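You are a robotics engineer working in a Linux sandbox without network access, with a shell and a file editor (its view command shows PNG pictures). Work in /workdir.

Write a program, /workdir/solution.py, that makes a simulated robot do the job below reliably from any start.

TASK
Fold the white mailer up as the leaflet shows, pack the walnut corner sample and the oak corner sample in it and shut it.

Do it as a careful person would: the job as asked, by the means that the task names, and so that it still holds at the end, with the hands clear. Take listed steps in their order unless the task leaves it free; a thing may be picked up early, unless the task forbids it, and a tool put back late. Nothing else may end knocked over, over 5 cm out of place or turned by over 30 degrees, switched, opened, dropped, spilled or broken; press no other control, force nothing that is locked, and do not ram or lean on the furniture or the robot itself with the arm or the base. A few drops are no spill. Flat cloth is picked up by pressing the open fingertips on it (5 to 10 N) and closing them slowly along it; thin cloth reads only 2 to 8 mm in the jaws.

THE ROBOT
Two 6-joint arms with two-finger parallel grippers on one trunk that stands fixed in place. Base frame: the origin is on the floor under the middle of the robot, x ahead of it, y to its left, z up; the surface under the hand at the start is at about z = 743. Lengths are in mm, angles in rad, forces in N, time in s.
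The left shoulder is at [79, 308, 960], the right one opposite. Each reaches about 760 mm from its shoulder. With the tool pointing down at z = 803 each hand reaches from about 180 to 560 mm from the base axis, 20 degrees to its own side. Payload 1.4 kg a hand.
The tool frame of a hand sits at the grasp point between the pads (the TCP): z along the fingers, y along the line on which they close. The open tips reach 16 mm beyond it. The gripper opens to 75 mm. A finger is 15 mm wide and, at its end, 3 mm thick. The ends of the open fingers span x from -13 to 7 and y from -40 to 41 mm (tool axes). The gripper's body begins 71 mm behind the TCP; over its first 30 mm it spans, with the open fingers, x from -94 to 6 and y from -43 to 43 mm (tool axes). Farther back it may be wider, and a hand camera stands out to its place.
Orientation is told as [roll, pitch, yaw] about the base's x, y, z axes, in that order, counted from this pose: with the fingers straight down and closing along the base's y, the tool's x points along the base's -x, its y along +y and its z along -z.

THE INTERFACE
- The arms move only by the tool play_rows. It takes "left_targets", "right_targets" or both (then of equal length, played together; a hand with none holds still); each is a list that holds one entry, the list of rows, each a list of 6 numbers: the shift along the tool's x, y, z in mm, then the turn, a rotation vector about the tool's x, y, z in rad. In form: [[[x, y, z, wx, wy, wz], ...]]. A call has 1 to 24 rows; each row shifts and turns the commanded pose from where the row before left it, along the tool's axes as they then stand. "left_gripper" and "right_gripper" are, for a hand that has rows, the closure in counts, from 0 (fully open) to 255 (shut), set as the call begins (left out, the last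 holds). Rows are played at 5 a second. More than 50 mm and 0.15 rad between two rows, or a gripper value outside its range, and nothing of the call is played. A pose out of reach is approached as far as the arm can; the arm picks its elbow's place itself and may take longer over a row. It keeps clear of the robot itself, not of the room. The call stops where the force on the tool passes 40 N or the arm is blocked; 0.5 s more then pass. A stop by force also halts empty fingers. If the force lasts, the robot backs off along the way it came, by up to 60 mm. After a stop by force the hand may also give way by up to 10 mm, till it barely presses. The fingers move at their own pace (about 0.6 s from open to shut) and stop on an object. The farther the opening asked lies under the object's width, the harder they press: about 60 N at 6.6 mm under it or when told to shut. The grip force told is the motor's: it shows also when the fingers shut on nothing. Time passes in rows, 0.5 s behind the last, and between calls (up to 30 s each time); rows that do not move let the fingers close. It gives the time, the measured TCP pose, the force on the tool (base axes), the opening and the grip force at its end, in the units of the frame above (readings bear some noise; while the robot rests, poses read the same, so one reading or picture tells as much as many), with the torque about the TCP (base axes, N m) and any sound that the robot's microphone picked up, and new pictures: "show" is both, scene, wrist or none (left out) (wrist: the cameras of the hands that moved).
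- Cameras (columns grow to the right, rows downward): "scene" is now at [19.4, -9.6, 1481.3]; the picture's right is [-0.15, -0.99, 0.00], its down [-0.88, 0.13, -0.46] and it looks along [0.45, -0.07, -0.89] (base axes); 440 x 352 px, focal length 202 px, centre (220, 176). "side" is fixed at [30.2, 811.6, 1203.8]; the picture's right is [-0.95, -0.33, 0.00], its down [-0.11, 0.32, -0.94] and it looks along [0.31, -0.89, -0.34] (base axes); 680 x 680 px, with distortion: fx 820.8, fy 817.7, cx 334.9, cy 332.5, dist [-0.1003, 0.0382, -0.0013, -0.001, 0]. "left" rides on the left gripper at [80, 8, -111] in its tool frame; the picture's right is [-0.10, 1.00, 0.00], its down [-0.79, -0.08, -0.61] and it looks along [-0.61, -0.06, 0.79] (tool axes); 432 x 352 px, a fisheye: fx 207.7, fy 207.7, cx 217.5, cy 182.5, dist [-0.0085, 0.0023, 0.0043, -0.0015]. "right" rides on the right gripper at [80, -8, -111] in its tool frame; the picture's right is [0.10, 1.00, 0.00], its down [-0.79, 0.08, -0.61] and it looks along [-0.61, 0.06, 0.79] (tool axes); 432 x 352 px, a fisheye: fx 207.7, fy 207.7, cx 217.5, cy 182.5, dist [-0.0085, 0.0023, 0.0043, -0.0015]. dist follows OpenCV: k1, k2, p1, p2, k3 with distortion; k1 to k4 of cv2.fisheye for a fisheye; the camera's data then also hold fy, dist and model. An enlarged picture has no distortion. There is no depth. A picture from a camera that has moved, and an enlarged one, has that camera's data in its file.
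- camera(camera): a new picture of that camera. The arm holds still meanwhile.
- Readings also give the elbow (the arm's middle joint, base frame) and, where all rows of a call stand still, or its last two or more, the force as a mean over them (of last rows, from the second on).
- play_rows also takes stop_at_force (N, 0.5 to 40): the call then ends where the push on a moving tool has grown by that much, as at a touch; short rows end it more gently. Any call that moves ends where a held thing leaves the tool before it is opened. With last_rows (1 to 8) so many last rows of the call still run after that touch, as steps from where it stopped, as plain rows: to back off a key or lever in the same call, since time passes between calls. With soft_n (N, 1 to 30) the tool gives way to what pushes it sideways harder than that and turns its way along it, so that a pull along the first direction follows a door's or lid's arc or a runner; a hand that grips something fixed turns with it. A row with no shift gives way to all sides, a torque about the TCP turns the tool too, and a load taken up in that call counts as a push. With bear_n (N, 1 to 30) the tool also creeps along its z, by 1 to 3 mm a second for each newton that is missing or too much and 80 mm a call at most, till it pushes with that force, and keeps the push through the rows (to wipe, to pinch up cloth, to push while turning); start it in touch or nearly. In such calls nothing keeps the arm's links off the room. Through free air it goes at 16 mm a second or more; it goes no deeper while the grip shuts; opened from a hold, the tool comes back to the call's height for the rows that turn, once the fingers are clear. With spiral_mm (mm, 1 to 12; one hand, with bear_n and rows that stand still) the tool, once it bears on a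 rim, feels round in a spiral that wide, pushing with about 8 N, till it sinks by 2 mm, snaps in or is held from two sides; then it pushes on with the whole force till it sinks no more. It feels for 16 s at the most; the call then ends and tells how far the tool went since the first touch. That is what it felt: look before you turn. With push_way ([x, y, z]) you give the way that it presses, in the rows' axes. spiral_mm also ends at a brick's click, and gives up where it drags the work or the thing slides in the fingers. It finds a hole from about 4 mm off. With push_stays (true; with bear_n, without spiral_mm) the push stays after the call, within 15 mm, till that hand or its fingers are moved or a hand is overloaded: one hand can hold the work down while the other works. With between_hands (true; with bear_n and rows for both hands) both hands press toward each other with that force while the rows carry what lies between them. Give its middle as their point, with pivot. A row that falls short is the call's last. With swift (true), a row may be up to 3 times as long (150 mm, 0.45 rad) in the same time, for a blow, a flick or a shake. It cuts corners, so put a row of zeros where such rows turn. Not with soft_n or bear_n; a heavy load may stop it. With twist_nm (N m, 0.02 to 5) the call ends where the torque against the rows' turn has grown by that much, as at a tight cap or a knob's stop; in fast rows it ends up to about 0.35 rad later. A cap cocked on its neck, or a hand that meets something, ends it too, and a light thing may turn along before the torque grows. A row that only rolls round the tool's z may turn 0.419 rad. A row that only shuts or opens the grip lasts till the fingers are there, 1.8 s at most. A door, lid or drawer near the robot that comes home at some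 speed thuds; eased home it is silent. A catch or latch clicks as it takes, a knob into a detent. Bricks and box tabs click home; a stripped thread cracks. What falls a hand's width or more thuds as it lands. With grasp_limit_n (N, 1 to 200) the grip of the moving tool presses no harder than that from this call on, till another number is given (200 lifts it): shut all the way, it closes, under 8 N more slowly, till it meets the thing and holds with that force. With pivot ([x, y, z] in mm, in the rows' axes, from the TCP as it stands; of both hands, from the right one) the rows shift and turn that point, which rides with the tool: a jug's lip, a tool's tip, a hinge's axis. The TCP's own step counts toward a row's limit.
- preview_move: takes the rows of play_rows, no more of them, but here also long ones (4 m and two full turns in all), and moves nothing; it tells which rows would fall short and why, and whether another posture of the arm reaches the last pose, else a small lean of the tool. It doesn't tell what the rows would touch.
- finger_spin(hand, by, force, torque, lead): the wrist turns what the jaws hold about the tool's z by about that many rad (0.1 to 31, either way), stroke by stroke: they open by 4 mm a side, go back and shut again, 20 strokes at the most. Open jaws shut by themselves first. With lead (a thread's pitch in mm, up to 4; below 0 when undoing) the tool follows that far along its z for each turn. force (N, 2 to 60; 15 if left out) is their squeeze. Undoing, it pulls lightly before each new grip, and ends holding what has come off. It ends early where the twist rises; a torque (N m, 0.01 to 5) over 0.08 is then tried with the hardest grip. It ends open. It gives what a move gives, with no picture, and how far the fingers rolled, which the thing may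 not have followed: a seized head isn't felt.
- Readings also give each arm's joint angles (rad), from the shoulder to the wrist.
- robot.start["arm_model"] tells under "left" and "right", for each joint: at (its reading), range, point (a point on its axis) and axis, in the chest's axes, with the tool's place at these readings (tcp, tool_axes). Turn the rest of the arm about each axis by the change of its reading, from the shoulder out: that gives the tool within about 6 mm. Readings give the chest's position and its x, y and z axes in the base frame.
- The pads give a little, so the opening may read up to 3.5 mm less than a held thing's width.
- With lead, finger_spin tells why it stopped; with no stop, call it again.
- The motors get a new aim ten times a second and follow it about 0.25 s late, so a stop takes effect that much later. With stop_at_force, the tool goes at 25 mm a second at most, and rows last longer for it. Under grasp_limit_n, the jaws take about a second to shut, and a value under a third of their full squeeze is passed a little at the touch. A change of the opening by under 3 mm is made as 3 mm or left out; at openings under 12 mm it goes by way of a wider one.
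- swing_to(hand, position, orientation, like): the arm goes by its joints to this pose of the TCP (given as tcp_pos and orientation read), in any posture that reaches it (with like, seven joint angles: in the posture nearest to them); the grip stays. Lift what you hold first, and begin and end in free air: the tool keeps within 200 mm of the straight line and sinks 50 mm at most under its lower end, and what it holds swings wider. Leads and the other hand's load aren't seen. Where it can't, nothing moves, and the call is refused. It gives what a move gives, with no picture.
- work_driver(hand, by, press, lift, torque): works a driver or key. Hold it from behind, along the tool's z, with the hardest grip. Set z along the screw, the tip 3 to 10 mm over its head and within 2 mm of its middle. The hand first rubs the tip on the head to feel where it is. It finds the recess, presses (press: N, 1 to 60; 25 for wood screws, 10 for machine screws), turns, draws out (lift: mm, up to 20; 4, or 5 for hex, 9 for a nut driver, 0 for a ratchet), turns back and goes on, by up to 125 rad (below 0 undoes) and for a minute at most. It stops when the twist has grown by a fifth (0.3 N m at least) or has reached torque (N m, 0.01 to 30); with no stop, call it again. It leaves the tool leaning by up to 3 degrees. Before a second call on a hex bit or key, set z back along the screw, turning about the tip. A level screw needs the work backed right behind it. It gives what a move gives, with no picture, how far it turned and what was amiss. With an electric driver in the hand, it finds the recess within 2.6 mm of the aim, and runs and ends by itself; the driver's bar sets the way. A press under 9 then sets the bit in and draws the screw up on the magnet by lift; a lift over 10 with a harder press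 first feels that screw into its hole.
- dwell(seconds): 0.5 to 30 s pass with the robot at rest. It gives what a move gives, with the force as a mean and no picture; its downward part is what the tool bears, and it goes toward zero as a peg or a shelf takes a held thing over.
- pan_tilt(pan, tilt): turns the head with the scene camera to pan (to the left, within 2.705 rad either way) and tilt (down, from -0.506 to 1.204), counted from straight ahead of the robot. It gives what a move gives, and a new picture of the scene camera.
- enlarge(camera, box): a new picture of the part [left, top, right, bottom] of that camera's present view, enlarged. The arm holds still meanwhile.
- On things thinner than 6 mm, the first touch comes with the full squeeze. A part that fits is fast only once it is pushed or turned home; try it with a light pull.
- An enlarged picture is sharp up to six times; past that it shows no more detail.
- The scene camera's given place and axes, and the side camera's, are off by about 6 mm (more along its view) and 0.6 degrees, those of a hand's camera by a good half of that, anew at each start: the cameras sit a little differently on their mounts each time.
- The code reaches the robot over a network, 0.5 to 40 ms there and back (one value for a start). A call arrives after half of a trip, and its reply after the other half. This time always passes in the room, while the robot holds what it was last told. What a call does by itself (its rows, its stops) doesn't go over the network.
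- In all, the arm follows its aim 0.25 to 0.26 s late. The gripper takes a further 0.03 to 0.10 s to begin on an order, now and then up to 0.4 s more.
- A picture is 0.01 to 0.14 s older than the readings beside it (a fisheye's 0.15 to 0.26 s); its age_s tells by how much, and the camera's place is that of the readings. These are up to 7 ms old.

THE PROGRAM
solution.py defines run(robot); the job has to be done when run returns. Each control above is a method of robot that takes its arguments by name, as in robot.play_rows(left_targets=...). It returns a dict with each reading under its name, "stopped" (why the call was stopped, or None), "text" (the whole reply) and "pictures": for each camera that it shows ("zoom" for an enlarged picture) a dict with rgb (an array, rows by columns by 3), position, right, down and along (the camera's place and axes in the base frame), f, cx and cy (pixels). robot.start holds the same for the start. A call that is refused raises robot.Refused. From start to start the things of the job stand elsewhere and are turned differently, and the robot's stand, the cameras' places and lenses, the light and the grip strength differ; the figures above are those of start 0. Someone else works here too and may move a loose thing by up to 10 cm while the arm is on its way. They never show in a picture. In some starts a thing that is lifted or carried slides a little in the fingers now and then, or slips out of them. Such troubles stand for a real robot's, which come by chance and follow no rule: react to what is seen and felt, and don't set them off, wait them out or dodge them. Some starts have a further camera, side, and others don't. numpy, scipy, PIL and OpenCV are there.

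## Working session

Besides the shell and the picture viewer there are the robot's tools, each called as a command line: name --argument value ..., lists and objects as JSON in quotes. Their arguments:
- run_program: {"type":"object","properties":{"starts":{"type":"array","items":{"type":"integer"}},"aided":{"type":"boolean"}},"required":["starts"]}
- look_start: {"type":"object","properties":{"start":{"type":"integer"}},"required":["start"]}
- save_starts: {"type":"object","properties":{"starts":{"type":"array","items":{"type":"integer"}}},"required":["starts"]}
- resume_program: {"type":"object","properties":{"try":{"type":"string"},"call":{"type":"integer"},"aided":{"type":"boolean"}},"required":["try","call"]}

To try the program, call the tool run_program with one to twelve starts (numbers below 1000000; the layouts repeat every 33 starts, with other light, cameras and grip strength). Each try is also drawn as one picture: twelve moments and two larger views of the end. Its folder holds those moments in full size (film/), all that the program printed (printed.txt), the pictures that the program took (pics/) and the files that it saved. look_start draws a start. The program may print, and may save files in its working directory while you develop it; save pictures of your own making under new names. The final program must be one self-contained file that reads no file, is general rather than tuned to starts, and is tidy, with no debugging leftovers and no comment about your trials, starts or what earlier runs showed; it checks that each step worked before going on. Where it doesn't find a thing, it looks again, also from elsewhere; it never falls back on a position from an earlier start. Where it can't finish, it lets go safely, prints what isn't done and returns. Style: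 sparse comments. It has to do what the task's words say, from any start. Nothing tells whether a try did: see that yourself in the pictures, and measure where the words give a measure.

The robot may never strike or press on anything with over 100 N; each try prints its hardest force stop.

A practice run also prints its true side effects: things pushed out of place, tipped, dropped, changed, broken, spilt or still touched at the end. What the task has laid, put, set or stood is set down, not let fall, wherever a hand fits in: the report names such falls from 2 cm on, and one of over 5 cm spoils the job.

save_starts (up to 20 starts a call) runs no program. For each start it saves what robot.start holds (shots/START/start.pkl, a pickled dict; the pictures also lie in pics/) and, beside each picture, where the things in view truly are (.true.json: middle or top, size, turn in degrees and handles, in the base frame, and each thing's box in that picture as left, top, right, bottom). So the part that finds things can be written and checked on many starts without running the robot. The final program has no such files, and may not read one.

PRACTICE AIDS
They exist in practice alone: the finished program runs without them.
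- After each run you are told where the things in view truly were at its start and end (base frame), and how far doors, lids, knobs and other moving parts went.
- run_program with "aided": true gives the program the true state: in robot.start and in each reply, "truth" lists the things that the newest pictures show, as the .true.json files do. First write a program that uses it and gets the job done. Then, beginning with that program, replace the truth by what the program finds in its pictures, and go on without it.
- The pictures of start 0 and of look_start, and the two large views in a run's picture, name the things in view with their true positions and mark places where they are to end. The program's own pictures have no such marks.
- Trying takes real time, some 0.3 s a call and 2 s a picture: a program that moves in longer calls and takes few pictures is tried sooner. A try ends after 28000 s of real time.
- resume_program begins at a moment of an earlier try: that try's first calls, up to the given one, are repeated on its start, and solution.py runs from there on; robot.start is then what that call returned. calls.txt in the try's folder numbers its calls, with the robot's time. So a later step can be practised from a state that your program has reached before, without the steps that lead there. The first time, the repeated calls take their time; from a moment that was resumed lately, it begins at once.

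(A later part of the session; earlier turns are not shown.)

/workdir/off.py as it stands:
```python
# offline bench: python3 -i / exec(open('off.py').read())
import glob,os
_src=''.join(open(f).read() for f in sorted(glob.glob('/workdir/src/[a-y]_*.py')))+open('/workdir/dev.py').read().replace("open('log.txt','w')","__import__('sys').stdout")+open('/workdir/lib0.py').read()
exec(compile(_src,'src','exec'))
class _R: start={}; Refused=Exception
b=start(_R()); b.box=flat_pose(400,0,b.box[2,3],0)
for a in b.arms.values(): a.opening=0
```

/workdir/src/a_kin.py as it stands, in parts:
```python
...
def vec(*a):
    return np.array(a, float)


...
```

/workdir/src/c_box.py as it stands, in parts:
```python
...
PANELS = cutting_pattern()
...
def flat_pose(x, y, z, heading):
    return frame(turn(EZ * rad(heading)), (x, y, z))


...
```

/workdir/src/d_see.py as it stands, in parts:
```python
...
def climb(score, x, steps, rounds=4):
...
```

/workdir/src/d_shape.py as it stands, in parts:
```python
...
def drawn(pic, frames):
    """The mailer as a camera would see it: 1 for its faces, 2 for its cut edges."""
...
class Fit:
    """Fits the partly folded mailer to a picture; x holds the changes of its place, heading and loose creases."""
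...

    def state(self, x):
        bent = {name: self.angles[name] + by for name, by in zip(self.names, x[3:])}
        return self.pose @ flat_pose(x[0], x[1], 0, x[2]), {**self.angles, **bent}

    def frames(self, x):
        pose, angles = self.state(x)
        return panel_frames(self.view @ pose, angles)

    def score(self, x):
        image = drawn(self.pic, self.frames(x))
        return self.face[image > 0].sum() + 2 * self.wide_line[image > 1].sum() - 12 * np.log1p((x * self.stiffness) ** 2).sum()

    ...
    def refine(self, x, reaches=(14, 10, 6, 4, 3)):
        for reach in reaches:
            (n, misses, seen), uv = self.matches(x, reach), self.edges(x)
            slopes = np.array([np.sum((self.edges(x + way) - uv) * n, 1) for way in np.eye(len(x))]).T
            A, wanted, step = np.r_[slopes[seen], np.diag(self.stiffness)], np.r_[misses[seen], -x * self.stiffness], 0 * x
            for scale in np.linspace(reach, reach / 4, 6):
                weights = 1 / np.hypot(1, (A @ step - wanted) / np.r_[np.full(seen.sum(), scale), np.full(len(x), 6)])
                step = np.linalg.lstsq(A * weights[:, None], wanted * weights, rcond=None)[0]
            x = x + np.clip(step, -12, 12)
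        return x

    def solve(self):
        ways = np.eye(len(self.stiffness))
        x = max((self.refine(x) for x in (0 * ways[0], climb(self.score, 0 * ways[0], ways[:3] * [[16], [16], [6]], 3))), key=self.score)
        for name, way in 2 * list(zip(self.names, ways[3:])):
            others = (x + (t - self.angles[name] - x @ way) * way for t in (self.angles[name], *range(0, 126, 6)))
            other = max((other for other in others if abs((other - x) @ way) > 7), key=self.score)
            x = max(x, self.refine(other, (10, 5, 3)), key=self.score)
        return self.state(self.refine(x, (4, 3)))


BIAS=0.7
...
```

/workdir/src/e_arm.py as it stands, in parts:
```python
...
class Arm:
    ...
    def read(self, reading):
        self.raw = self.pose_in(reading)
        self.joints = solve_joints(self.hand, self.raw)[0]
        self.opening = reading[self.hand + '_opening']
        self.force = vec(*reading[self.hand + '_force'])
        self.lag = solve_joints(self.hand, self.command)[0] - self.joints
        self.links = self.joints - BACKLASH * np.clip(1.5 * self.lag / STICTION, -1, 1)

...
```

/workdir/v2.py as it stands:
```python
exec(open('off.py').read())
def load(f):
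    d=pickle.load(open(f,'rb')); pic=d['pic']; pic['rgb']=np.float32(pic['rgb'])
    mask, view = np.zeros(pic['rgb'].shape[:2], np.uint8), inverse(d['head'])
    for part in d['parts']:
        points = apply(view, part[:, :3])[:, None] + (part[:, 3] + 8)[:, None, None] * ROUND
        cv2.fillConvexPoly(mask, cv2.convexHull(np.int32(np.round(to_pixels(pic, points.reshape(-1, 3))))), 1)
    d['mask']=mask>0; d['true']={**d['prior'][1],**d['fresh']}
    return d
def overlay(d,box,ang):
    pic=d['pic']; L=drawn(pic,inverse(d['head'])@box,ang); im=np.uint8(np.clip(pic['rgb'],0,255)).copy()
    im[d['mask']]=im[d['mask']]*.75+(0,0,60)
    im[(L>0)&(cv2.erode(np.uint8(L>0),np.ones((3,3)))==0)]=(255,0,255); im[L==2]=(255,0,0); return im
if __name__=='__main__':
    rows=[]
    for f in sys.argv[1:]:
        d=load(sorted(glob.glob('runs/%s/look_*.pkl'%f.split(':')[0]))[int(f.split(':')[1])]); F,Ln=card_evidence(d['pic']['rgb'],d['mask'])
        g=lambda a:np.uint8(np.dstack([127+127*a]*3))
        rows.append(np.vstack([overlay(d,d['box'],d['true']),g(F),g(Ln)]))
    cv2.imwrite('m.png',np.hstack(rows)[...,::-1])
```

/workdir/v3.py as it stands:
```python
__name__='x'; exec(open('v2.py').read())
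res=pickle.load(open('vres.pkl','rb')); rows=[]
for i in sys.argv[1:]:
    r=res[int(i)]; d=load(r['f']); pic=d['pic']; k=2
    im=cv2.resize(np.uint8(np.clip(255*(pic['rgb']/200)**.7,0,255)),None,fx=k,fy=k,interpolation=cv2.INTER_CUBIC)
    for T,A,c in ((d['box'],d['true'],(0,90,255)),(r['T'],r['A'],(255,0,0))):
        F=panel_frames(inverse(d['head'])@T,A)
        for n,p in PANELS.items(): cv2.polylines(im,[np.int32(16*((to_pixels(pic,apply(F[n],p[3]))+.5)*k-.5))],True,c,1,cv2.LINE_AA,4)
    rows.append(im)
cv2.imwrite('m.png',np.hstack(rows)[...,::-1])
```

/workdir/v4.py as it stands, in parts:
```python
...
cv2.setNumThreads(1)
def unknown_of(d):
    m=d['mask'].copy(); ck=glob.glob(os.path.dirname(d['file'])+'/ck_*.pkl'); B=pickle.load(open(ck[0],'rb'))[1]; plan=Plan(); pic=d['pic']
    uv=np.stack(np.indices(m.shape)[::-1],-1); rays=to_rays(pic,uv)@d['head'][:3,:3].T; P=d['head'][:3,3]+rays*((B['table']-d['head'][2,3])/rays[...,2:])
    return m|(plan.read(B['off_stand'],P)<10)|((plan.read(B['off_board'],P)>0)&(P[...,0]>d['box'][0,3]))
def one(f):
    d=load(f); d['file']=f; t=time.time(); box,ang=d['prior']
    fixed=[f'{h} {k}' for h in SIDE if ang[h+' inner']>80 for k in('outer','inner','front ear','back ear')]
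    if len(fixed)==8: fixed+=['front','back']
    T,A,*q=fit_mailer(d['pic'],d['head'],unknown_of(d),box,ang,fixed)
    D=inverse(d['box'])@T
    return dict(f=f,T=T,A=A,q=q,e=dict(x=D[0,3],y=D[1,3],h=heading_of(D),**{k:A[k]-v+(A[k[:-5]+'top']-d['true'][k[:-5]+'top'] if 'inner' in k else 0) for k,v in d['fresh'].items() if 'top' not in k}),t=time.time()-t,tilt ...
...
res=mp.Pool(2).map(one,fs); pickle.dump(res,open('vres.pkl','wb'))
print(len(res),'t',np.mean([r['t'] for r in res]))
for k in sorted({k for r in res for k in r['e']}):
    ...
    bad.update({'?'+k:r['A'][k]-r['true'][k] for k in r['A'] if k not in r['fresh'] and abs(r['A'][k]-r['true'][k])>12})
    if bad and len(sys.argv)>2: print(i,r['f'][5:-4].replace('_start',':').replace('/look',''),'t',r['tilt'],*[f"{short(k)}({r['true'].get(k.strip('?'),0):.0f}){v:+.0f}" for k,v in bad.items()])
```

View /workdir/m.png

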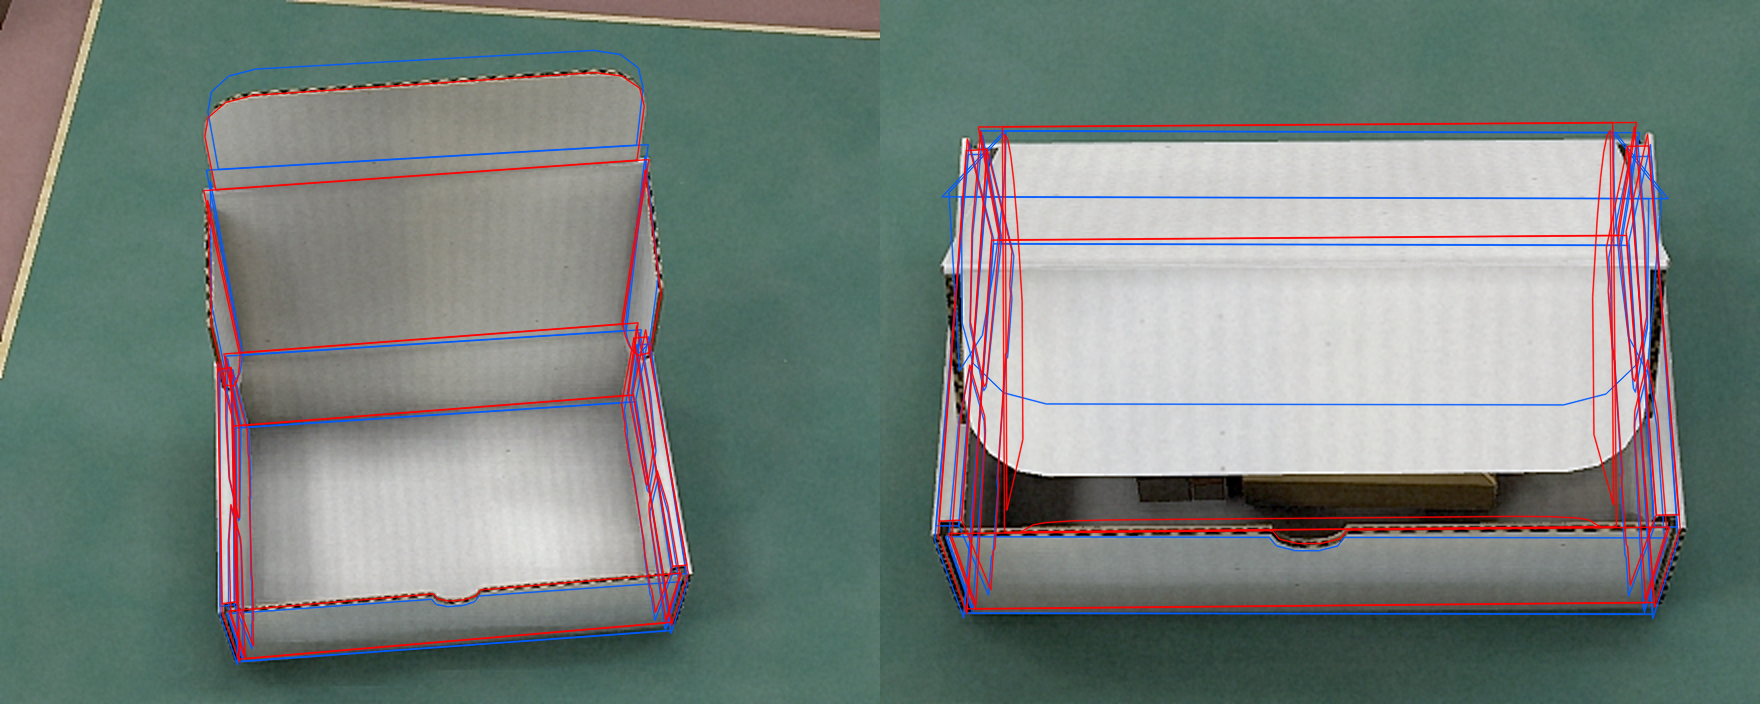

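```bash
cd /workdir && python3 - <<'E'
s=open('src/d_shape.py').read()
a=s.index("    def solve(self):")
s=s[:a]+'''    def variants(self, x, name):
        """One crease at quite other angles; the lid takes the tuck flap through its range with it."""
        choices = {name: (self.angles[name], *range(0, 91 if name == 'lid' else 121, 6))}
        if name == 'lid' and 'back' not in self.names:
            choices['tuck'] = range(0, 121, 20)
        places = [3 + self.names.index(name) for name in choices]
        for angles in itertools.product(*choices.values()):
            other = x.copy()
            other[places] = vec(*angles) - [self.angles[name] for name in choices]
            if np.abs(other - x).max() > 7:
                yield other

    def solve(self):
        """The pose, the angles, and the share of the outline in sight that fits."""
        x = 0 * self.stiffness
        x = max(self.refine(x), self.refine(climb(self.score, x, np.eye(len(x))[:3] * [[16], [16], [6]], 3)), key=self.score)
        for name in 2 * self.names:
            x = max(x, self.refine(max(self.variants(x, name), key=self.score), (10, 5, 3)), key=self.score)
        x = self.refine(x, (4, 3))
        card = np.uint8(drawn(self.pic, self.frames(x)) > 0)
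        border = (self.face * (2. * card - 1))[cv2.morphologyEx(card, cv2.MORPH_GRADIENT, np.ones((17, 17))) > 0]
        return *self.state(x), border.sum() / (np.abs(border).sum() + 100)


def fit_mailer(*a): return Fit(*a).solve()


'''
s=s.replace("+ BIAS","+ 0.7")
s=s.replace("""            x = x + np.clip(step, -12, 12)
""","""            x = np.minimum(x + np.clip(step, -12, 12), self.most)
""").replace("""
    def state(self, x):""","""        self.most = vec(500, 500, 180, *((91 if name == 'lid' else 140) - angles[name] for name in self.names))

    def state(self, x):""")
open('src/d_shape.py','w').write(s)
s=open('v4.py').read()
s=s.replace("    T,A,*q=","""    if os.environ.get('P')=='prev':
        fs=sorted(glob.glob(os.path.dirname(f)+'/look_*')); i=fs.index(f)
        if i+1<len(fs):
            nx=pickle.load(open(fs[i+1],'rb'))['prior'][1]; ang={k:(ang[k] if k in fixed or 'top' in k else nx[k]) for k in ang}
    if os.environ.get('P')=='move':
        g=np.random.default_rng(len(f)+int(f[-8:-4])); box=box@flat_pose(*g.uniform(-60,60,2),0,g.uniform(-20,20))
    T,A,*q=""").replace("'t',r['tilt'],","'t',r['tilt'],'q%.2f'%r['q'][0],").replace("np.mean([r['t'] for r in res]))","np.mean([r['t'] for r in res]),'q',100*np.percentile([r['q'][0] for r in res],(0,1,5,50)))")
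s=s.replace("    if bad and","    if 'lock' in r['stage']: bad={k:v for k,v in bad.items() if 'ear' not in k}\n    if bad and")
open('v4.py','w').write(s)
E
python3 v4.py '09[678]|101|108_start8|109_start1' v
```

```text
308 t 1.5202305355629364 q [75.2 78.2 85.1 94.1]
back             178 [-4.7 -1.2 -0.2  1.5  3.4]
front            165 [-2.3 -0.9  0.1  1.4  6.1]
h                282 [-0.6 -0.3  0.   0.2  0.4]
left back ear    212 [-22.6  -1.4  -0.    2.5  75. ]
left front ear   231 [-16.2  -0.7   0.    0.8   9.4]
left inner       230 [-4.  -1.5  0.1  3.1 99.6]
left outer       246 [-1.8 -1.   0.   0.8 60.4]
left wing        118 [-53.5  -5.3  -0.1   2.   11.4]
lid              114 [-2.9 -1.4 -0.1  1.1  5.6]
right back ear   176 [-44.7 -18.6  -0.    3.3  75. ]
right front ear  254 [-36.7  -9.3  -0.    0.6  48.6]
right inner      205 [-3.3 -2.5 -0.   1.6 11.2]
right outer      244 [-2.8 -0.9 -0.   0.8  1.3]
right wing       117 [-2.  -0.5 -0.   0.2 13. ]
tuck             19 [-1.5 -0.8 -0.   3.1 13. ]
x                282 [-7.  -0.9  0.6  1.6  2.8]
y                282 [-0.8 -0.6  0.1  0.4  0.8]
15 097:0_0309 t 0 q0.95 ?back(78)-79
17 097:0_0337 t 0 q0.94 ?Lbe(75)-77
18 097:0_0347 t 0 q0.95 Lbe(0)+75
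19 097:0_0364 t 0 q0.93 ?Rbe(75)-77
23 097:0_0476 t 0 q0.83 Linner(62)+73 Louter(51)+39
32 097:2_0330 t 0 q0.94 Lwing(11)-7
41 097:2_0515 t 0 q0.89 Louter(30)+60 Linner(19)+100
53 097:3_0381 t 0 q0.96 ?back(78)-78
69 098:0_0296 t 4 q0.83 back(5)+12 tuck(0)+69
72 098:0_0348 t 5 q0.85 x(0)+3 y(0)+6 h(0)-2 back(6)+14 lid(1)-13 Lwing(11)+12
74 098:0_0381 t 5 q0.85 x(0)-3 y(0)+4 back(6)+13 lid(1)-8 Louter(-1)+15 Lwing(15)+11
75 098:0_0389 t 2 q0.90 x(0)-3
76 098:0_0414 t 4 q0.80 x(0)+4 y(0)+5 h(0)-2 back(8)+14 lid(1)-10 tuck(0)-7
77 098:0_0422 t 5 q0.90 x(0)+3 ?back(8)-12
78 098:0_0447 t 3 q0.76 Rfe(-0)-7
79 098:0_0474 t 5 q0.75 x(0)+6 y(0)+5 h(0)-1 back(7)+12 lid(1)-11
81 098:0_0506 t 3 q0.76 x(0)+4 y(0)+3 back(9)+9 lid(1)-8
82 098:0_0514 t 6 q0.85 x(0)+4 ?front(71)+14 ?back(9)-15
93 098:1_0346 t 4 q0.85 x(0)+5 y(0)+8 h(0)-2
95 098:1_0378 t 1 q0.93 x(0)+3
97 098:1_0431 t 5 q0.81 y(0)+5 h(0)-2 back(4)+9 Lwing(16)+13
106 098:3_0279 t 5 q0.78 x(0)+3 back(4)+9 Lwing(8)-7
108 098:3_0311 t 5 q0.86 x(0)+3 y(0)+4 h(0)-1 back(6)+13 Lwing(15)+7 lid(2)-9
111 098:3_0358 t 1 q0.93 Rwing(1)+13
112 098:3_0382 t 5 q0.86 x(0)+5 y(0)+3 h(0)-2 back(6)+10 lid(1)-9
115 098:3_0433 t 4 q0.85 x(0)+7 back(8)+10 lid(1)-11
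117 098:3_0464 t 4 q0.87 x(0)+6 y(0)+3 h(0)-2
118 098:3_0472 t 8 q0.87 x(0)+6 ?back(11)-18
136 101:0_0393 t 0 q0.93 ?Lwing(14)+46
143 101:0_0520 t 0 q0.90 ?front(92)-15
152 101:1_0302 t 0 q0.89 x(0)-7 Rinner(14)+11 ?Linner(14)+15
168 101:1_0583 t 0 q0.86 Linner(54)+80 Louter(51)+39
186 101:3_0442 t 0 q0.90 ?Lwing(14)-14
187 101:3_0483 t 0 q0.86 Louter(51)+39 Linner(57)+81 Lwing(2)+11
208 101:5_0514 t 0 q0.87 Louter(51)+39 Linner(51)+73 Lwing(76)-54
217 108:8_0304 t 1 q0.95 Lwing(17)-8
239 108:8_0775 t 0 q0.83 ?Rwing(91)-23
270 109:10_0758 t 0 q0.88 tuck(45)+13 ?lid(90)-35
```

```bash
cd /workdir && (P=prev python3 v4.py '108_start7|109_start4' v | grep -v '\[.*\]$'; P=move python3 v4.py '108_start7|109_start4' v| grep -v '\[.*\]$'); grep -l "benches\|lay.pkl" *.py; cat lay.py | head -40
```

```text
19 108:7_0462 t 1 q0.91 Linner(17)+73
28 108:7_0692 t 0 q0.88 x(0)+3
29 108:7_0721 t 0 q0.88 x(0)+3
30 108:7_0747 t 0 q0.87 x(0)+3
31 108:7_0800 t 0 q0.55 x(0)+3 lid(45)+45
32 109:4_0175 t 0 q0.93 Rinner(0)+11
33 109:4_0191 t 0 q0.94 Linner(0)+10
37 109:4_0249 t 0 q0.52 x(0)-56 y(0)+7 back(0)+18 front(13)+78 Louter(0)+47
56 109:4_0570 t 0 q0.89 Rwing(0)+90
28 108:7_0692 t 0 q0.88 x(0)+3
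29 108:7_0721 t 0 q0.88 x(0)+3
30 108:7_0747 t 0 q0.88 x(0)+3
31 108:7_0800 t 0 q0.55 x(0)+3 lid(45)+45
63 109:4_0788 t 0 q0.91 ?Rwing(91)-16
t1.py
t3.py
t4.py
import json,glob,numpy as np,cv2
exec(open('src/a_kin.py').read()+open('src/c_box.py').read())
def truth(s):
    T={}
    for f in glob.glob(f'shots/{s}/pics/*.true.json'):
        for t in json.load(open(f))['things']: T[t['name']]=t
    return T
if __name__=='__main__':
    tiles=[];names=set()
    for s in range(33):
        T=truth(s); im=np.full((230,320,3),255,np.uint8); k=.22
        px=lambda P:np.round(np.c_[160-k*P[:,1],215-k*P[:,0]]).astype(np.int32)
        for n,t in T.items():
            if 'size' in t and 'centre' in t and 'mailer' not in n.replace('mailer leaflet',''):
                names.add(n)
                P=apply(flat_pose(*t['centre'],t['yaw']),np.array([[1,1,0],[1,-1,0],[-1,-1,0],[-1,1,0]])*t['size']/2)
                cv2.polylines(im,[px(P)],1,(0,150,0) if 'board' in n else (0,0,200) if 'walnut' in n else (0,160,220) if 'oak' in n else (200,0,0))
        m=T['white mailer']; B=flat_pose(*m['centre'],m['yaw']+90)
        for p in PANELS.values(): cv2.polylines(im,[px(apply(B,p[3]))],1,(90,90,90))
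        cv2.rectangle(im,tuple(px(np.array([[157,470]]))[0]),tuple(px(np.array([[0,-470]]))[0]),(0,0,0))
        cv2.circle(im,tuple(px(np.array([[400,0]]))[0]),2,(255,0,255),-1)
        cv2.putText(im,f"{s} {m['centre'][0]:.0f},{m['centre'][1]:.0f} {m['yaw']+90:.0f}",(70,205),0,.5,(0,0,0)); cv2.rectangle(im,(0,0),(319,229),(200,200,200)); tiles.append(im)
    tiles+=[tiles[0]*0]*3
    cv2.imwrite('m.png',np.vstack([np.hstack(tiles[i:i+6]) for i in range(0,36,6)])); print(names)
    print({k:v for k,v in truth(0).items() if 'leaf' in k})
```

```bash
cd /workdir && python3 - <<'E'
s=open('src/d_shape.py').read()
a=s.index("    def solve(self):"); b=s.index("def fit_mailer")
s=s[:a]+'''    def search(self, x):
        x = self.refine(x)
        for name in 2 * self.names:
            x = max(x, self.refine(max(self.variants(x, name), key=self.score), (10, 5, 3)), key=self.score)
        return self.refine(x, (4, 3))

    def agreement(self, x):
        card = np.uint8(drawn(self.pic, self.frames(x)) > 0)
        border = (self.face * (2. * card - 1))[cv2.morphologyEx(card, cv2.MORPH_GRADIENT, np.ones((17, 17))) > 0]
        return border.sum() / (np.abs(border).sum() + 100)

    def solve(self):
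        x = self.search(0 * self.stiffness)
        if self.agreement(x) < 0.8 or np.abs(x[:3]).max() > 10:
            x = max(x, self.search(climb(self.score, 0 * x, np.eye(len(x))[:3] * [[16], [16], [6]], 3)), key=self.score)
        return *self.state(x), self.agreement(x)


'''
s=s.replace("x = np.minimum(x + np.clip(step, -12, 12), self.most)","x = np.clip(x + np.clip(step, -12, 12), *self.limits)")
a=s.index("        self.most ="); b=s.index("    def state")
s=s[:a]+"""        ranges = [vec(-1.5 if PANELS[name][0] == 'base' else -25, 91 if name == 'lid' else 140) - angles[name] for name in self.names]
        self.limits = np.array([(-500, 500)] * 3 + ranges).T

"""+s[b:]
open('src/d_shape.py','w').write(s)
s=open('v4.py').read()
s=s.replace("fit_mailer(d['pic'],d['head'],unknown_of(d),box,ang,fixed)","Fit(d['pic'],d['head'],unknown_of(d),box,ang,fixed).solve()").replace("((plan.read(B['off_board'],P)>0)&(P[...,0]>d['box'][0,3]))","(plan.read(B['off_board'],P)>-8)")
open('v4.py','w').write(s)
E
P=prev python3 v4.py '108_start[26]|109_start4' v | grep -v '\[.*\]$'; python3 - <<'E'
import pickle
res=pickle.load(open('/workdir/vres.pkl','rb'))
for i,r in enumerate(res):
    if r['true']['front']<50: print(i,*[f"{r['A'][k]:.0f}/{r['true'][k]:.0f}" for k in('left outer','left top','left inner','right outer','right top','right inner','left wing','front')])
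E
cat t4.py | cut -c1-260
```

```text
13 108:2_0329 t 0 q0.93 Lfe(-1)+76
32 108:2_0768 t 9 q0.02 x(0)-716 y(0)+95 h(0)+107 Lwing(75)+18 lid(4)+86 tuck(116)-26
66 108:6_0798 t 0 q0.63 ?lid(90)-42
67 109:4_0175 t 0 q0.94 Rinner(0)+11
68 109:4_0191 t 0 q0.95 Linner(0)+11
91 109:4_0570 t 0 q0.89 Rwing(0)+90
0 -0/0 0/-0 -0/0 -0/0 0/0 2/0 -0/0 0/0
1 -0/0 -0/-0 2/0 -0/0 3/3 12/15 0/0 0/0
2 0/0 3/-0 13/16 -0/0 3/3 13/15 2/0 0/0
3 0/0 -0/-0 17/16 0/0 3/3 13/15 12/12 2/0
4 1/0 -0/-0 17/16 0/0 3/0 13/15 11/11 6/4
5 0/0 -0/-0 16/16 0/0 0/0 15/15 11/11 14/14
6 1/0 -0/-0 16/16 0/0 0/0 16/15 11/11 14/14
33 -0/-0 0/0 -0/0 -1/-0 0/0 2/0 -0/0 0/0
34 -0/0 0/0 2/0 -0/0 3/-0 13/16 -0/0 0/0
35 -0/0 3/-0 15/17 0/0 -0/-0 16/16 2/0 0/0
36 0/0 -0/-0 17/17 0/0 -0/-0 16/16 12/12 6/0
37 -0/0 -0/-0 17/17 0/0 -0/-0 16/16 12/12 14/12
38 0/0 -0/-0 18/17 1/0 -0/-0 16/16 12/12 14/12
67 -0/0 0/0 0/0 -2/0 0/0 11/0 -0/0 0/0
68 -2/0 0/0 11/0 -0/-0 3/0 11/14 -0/0 0/0
69 -0/0 3/-0 14/17 -0/0 0/0 13/14 2/0 0/0
70 -0/0 -0/-0 17/17 -0/-0 0/0 13/14 13/12 2/0
71 -0/0 -0/-0 16/17 0/0 0/0 14/14 12/12 14/13
72 -0/0 -0/-0 16/17 0/0 0/0 15/14 12/12 14/13
import os,sys,copy,multiprocessing as mp,io,time
os.environ['OMP_NUM_THREADS']='1'
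exec(open('off.py').read())
from PIL import Image
DRY=True; cv2.setNumThreads(0)
rows=pickle.load(open('lay.pkl','rb'))
def _send(s,poses,openings=None,**k):
    for h,P in poses.items(): a=s.arms[h]; a.command=P[-1]; a.joints=a.links=a.aim.copy()
    for h,o in (openings or {}).items(): s.arms[h].opening=o if o!=35 else 60
    return {'left_grasp_force':0,'right_grasp_force':0,'text':'','stopped':None}
Hands.send=_send; Hands.settle=Job.check_hold=Job.find_samples=Job.find_blank=Job.tune_arms=Job.hand_view=lambda *a,**k:None
Job.sample_near=lambda s,p,c,pose,r:pose; Arm.camera=None
def one(k):
    global LOG
    out=[]; LOG=lambda *a:out.append(' '.join(str(np.round(x).astype(int) if isinstance(x,(np.ndarray,float,np.floating)) else x) for x in a)) if a[0] not in('STAGE','picked','slid') else None
    st=pickle.load(open(f'shots/{k}/start.pkl','rb')); T=rows[k]
    class Rb: start=st; camera=lambda s,camera:st
    c=Job(Rb()); m=T['white mailer']; c.box=flat_pose(*m['centre'],m['yaw']+90); c.table=m['centre'][2]-1.5; b0=c.box
    P=lambda t:flat_pose(*t['centre'][:2],c.table,t['yaw']+90)
    B=P(T['packing work board']) if 'packing work board' in T else c.box@flat_pose(115,-100,-1.5,0) if k!=21 else flat_pose(600,200,c.table,35)
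    # synthetic overview with the arms at rest
    c.middle_y=c.box[1,3]; c.rest(); pic=dict(c.overview()); pic.update(right=(0,-1,0),down=(-np.sin(1.05),0,-np.cos(1.05)),along=(np.cos(1.05),0,-np.sin(1.05))); c.scene=pic; im=np.zeros((352,440,3),'f')+(120,90,60); V=inverse(c.head)
    def poly(p,col): cv2.fillPoly(im,[np.int32(16*to_pixels(pic,apply(V,p)))],col,shift=4)
    poly(apply(B,rectangle((-262,-522),(262,522))),(58,88,72)); poly(apply(B,[(72,-95,0),(72,-515,0),(207,-515,265),(207,-95,265)]),(170,170,170))
    for p in PANELS.values(): poly(apply(c.box,p[3]),(200,200,200))
    pic['rgb']=np.float32(im); c.survey()
    c.samples=[flat_pose(*T[n+' corner sample']['centre'][:2],c.table,T[n+' corner sample']['yaw']) for n in('walnut','oak')]; s0=list(c.samples); t=time.time()
    try:
        c.arrange(); s1=list(c.samples)
        c.angles.update({n:90 for n in c.angles if n not in('lid','tuck')}); c.fill()
    except Trouble as e: out.append('FAIL '+str(e)); s1=list(c.samples)
    im=np.full(c.plan.shape+(3,),255,'uint8'); im[c.off_board<0]=(190,230,190); im[c.off_stand<0]=(120,120,255)
    im[c.plan.filled([apply(c.box,z) for z in LOW_ZONES])>0]//=np.uint8([1,1,2]); im[c.blank_cover(c.box)>0]=170; im[np.abs(c.plan.distance(c.blank_cover(b0))+2)<4]=0
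    im[c.plan.filled([apply(s,SAMPLE_OUTLINE) for s in s0])>0]=(255,160,160); im[c.plan.filled([apply(s,SAMPLE_OUTLINE) for s in s1])>0]=(200,0,0)
    im=im[::-1,::-1][35:-25,50:-30].copy(); cv2.putText(im,str(k),(2,14),0,.5,(0,0,0))
    return f'{k} {time.time()-t:.0f}s '+'; '.join(out).replace('left','L').replace('right','R'),im
K=eval(sys.argv[1])
with mp.Pool() as pool: res=pool.map(one,K,1)
for r in res: print(re.sub(r' +',' ',r[0])[:420])
ims=[r[1] for r in res]; ims+=[0*ims[0]]*(-len(ims)%6)
Image.fromarray(np.vstack([np.hstack(ims[i:i+6]) for i in range(0,len(ims),6)])).save('m.png')
```

```bash
cd /workdir && python3 v3.py 67; cat > v5.py <<'E'
__name__='x'; exec(open('v2.py').read()); s=open('v4.py').read(); exec(s[s.index('def unknown_of'):s.index('def one')])
f='runs/109_start4/look_0175.pkl'; d=load(f); d['file']=f; box,ang=d['prior']; ang['right inner']=18
F=Fit(d['pic'],d['head'],unknown_of(d),box,ang,[]); k=3+F.names.index('right inner')
x=F.refine(0*F.stiffness); print(x,F.score(x))
for t in (0,6,12,18):
    y=x.copy(); y[k]=t-18; z=F.refine(y,(10,5,3)); y[k-1]=0; print(t,F.score(y),z[k-1],z[k]+18,F.score(z))
E
python3 v5.py
```

```text
[  0.5   0.2  -0.    0.1  -0.2   0.1   0.   -0.   -0.2  -0.2  -0.1  -0.    0.   -0.2  -0.5 -15.1   0. ] 74578.32358552422
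0 74538.86654571138 -0.4923488432265047 2.907794511898059 74578.46566258465
6 74445.57914106104 -0.4963322148074766 2.876312655128883 74578.34248275044
12 74289.50373499813 -0.49760291161032155 2.8897827311943978 74578.29394237473
18 74161.36974422906 -0.4979803640586929 2.930375886996673 74578.43475641984
```

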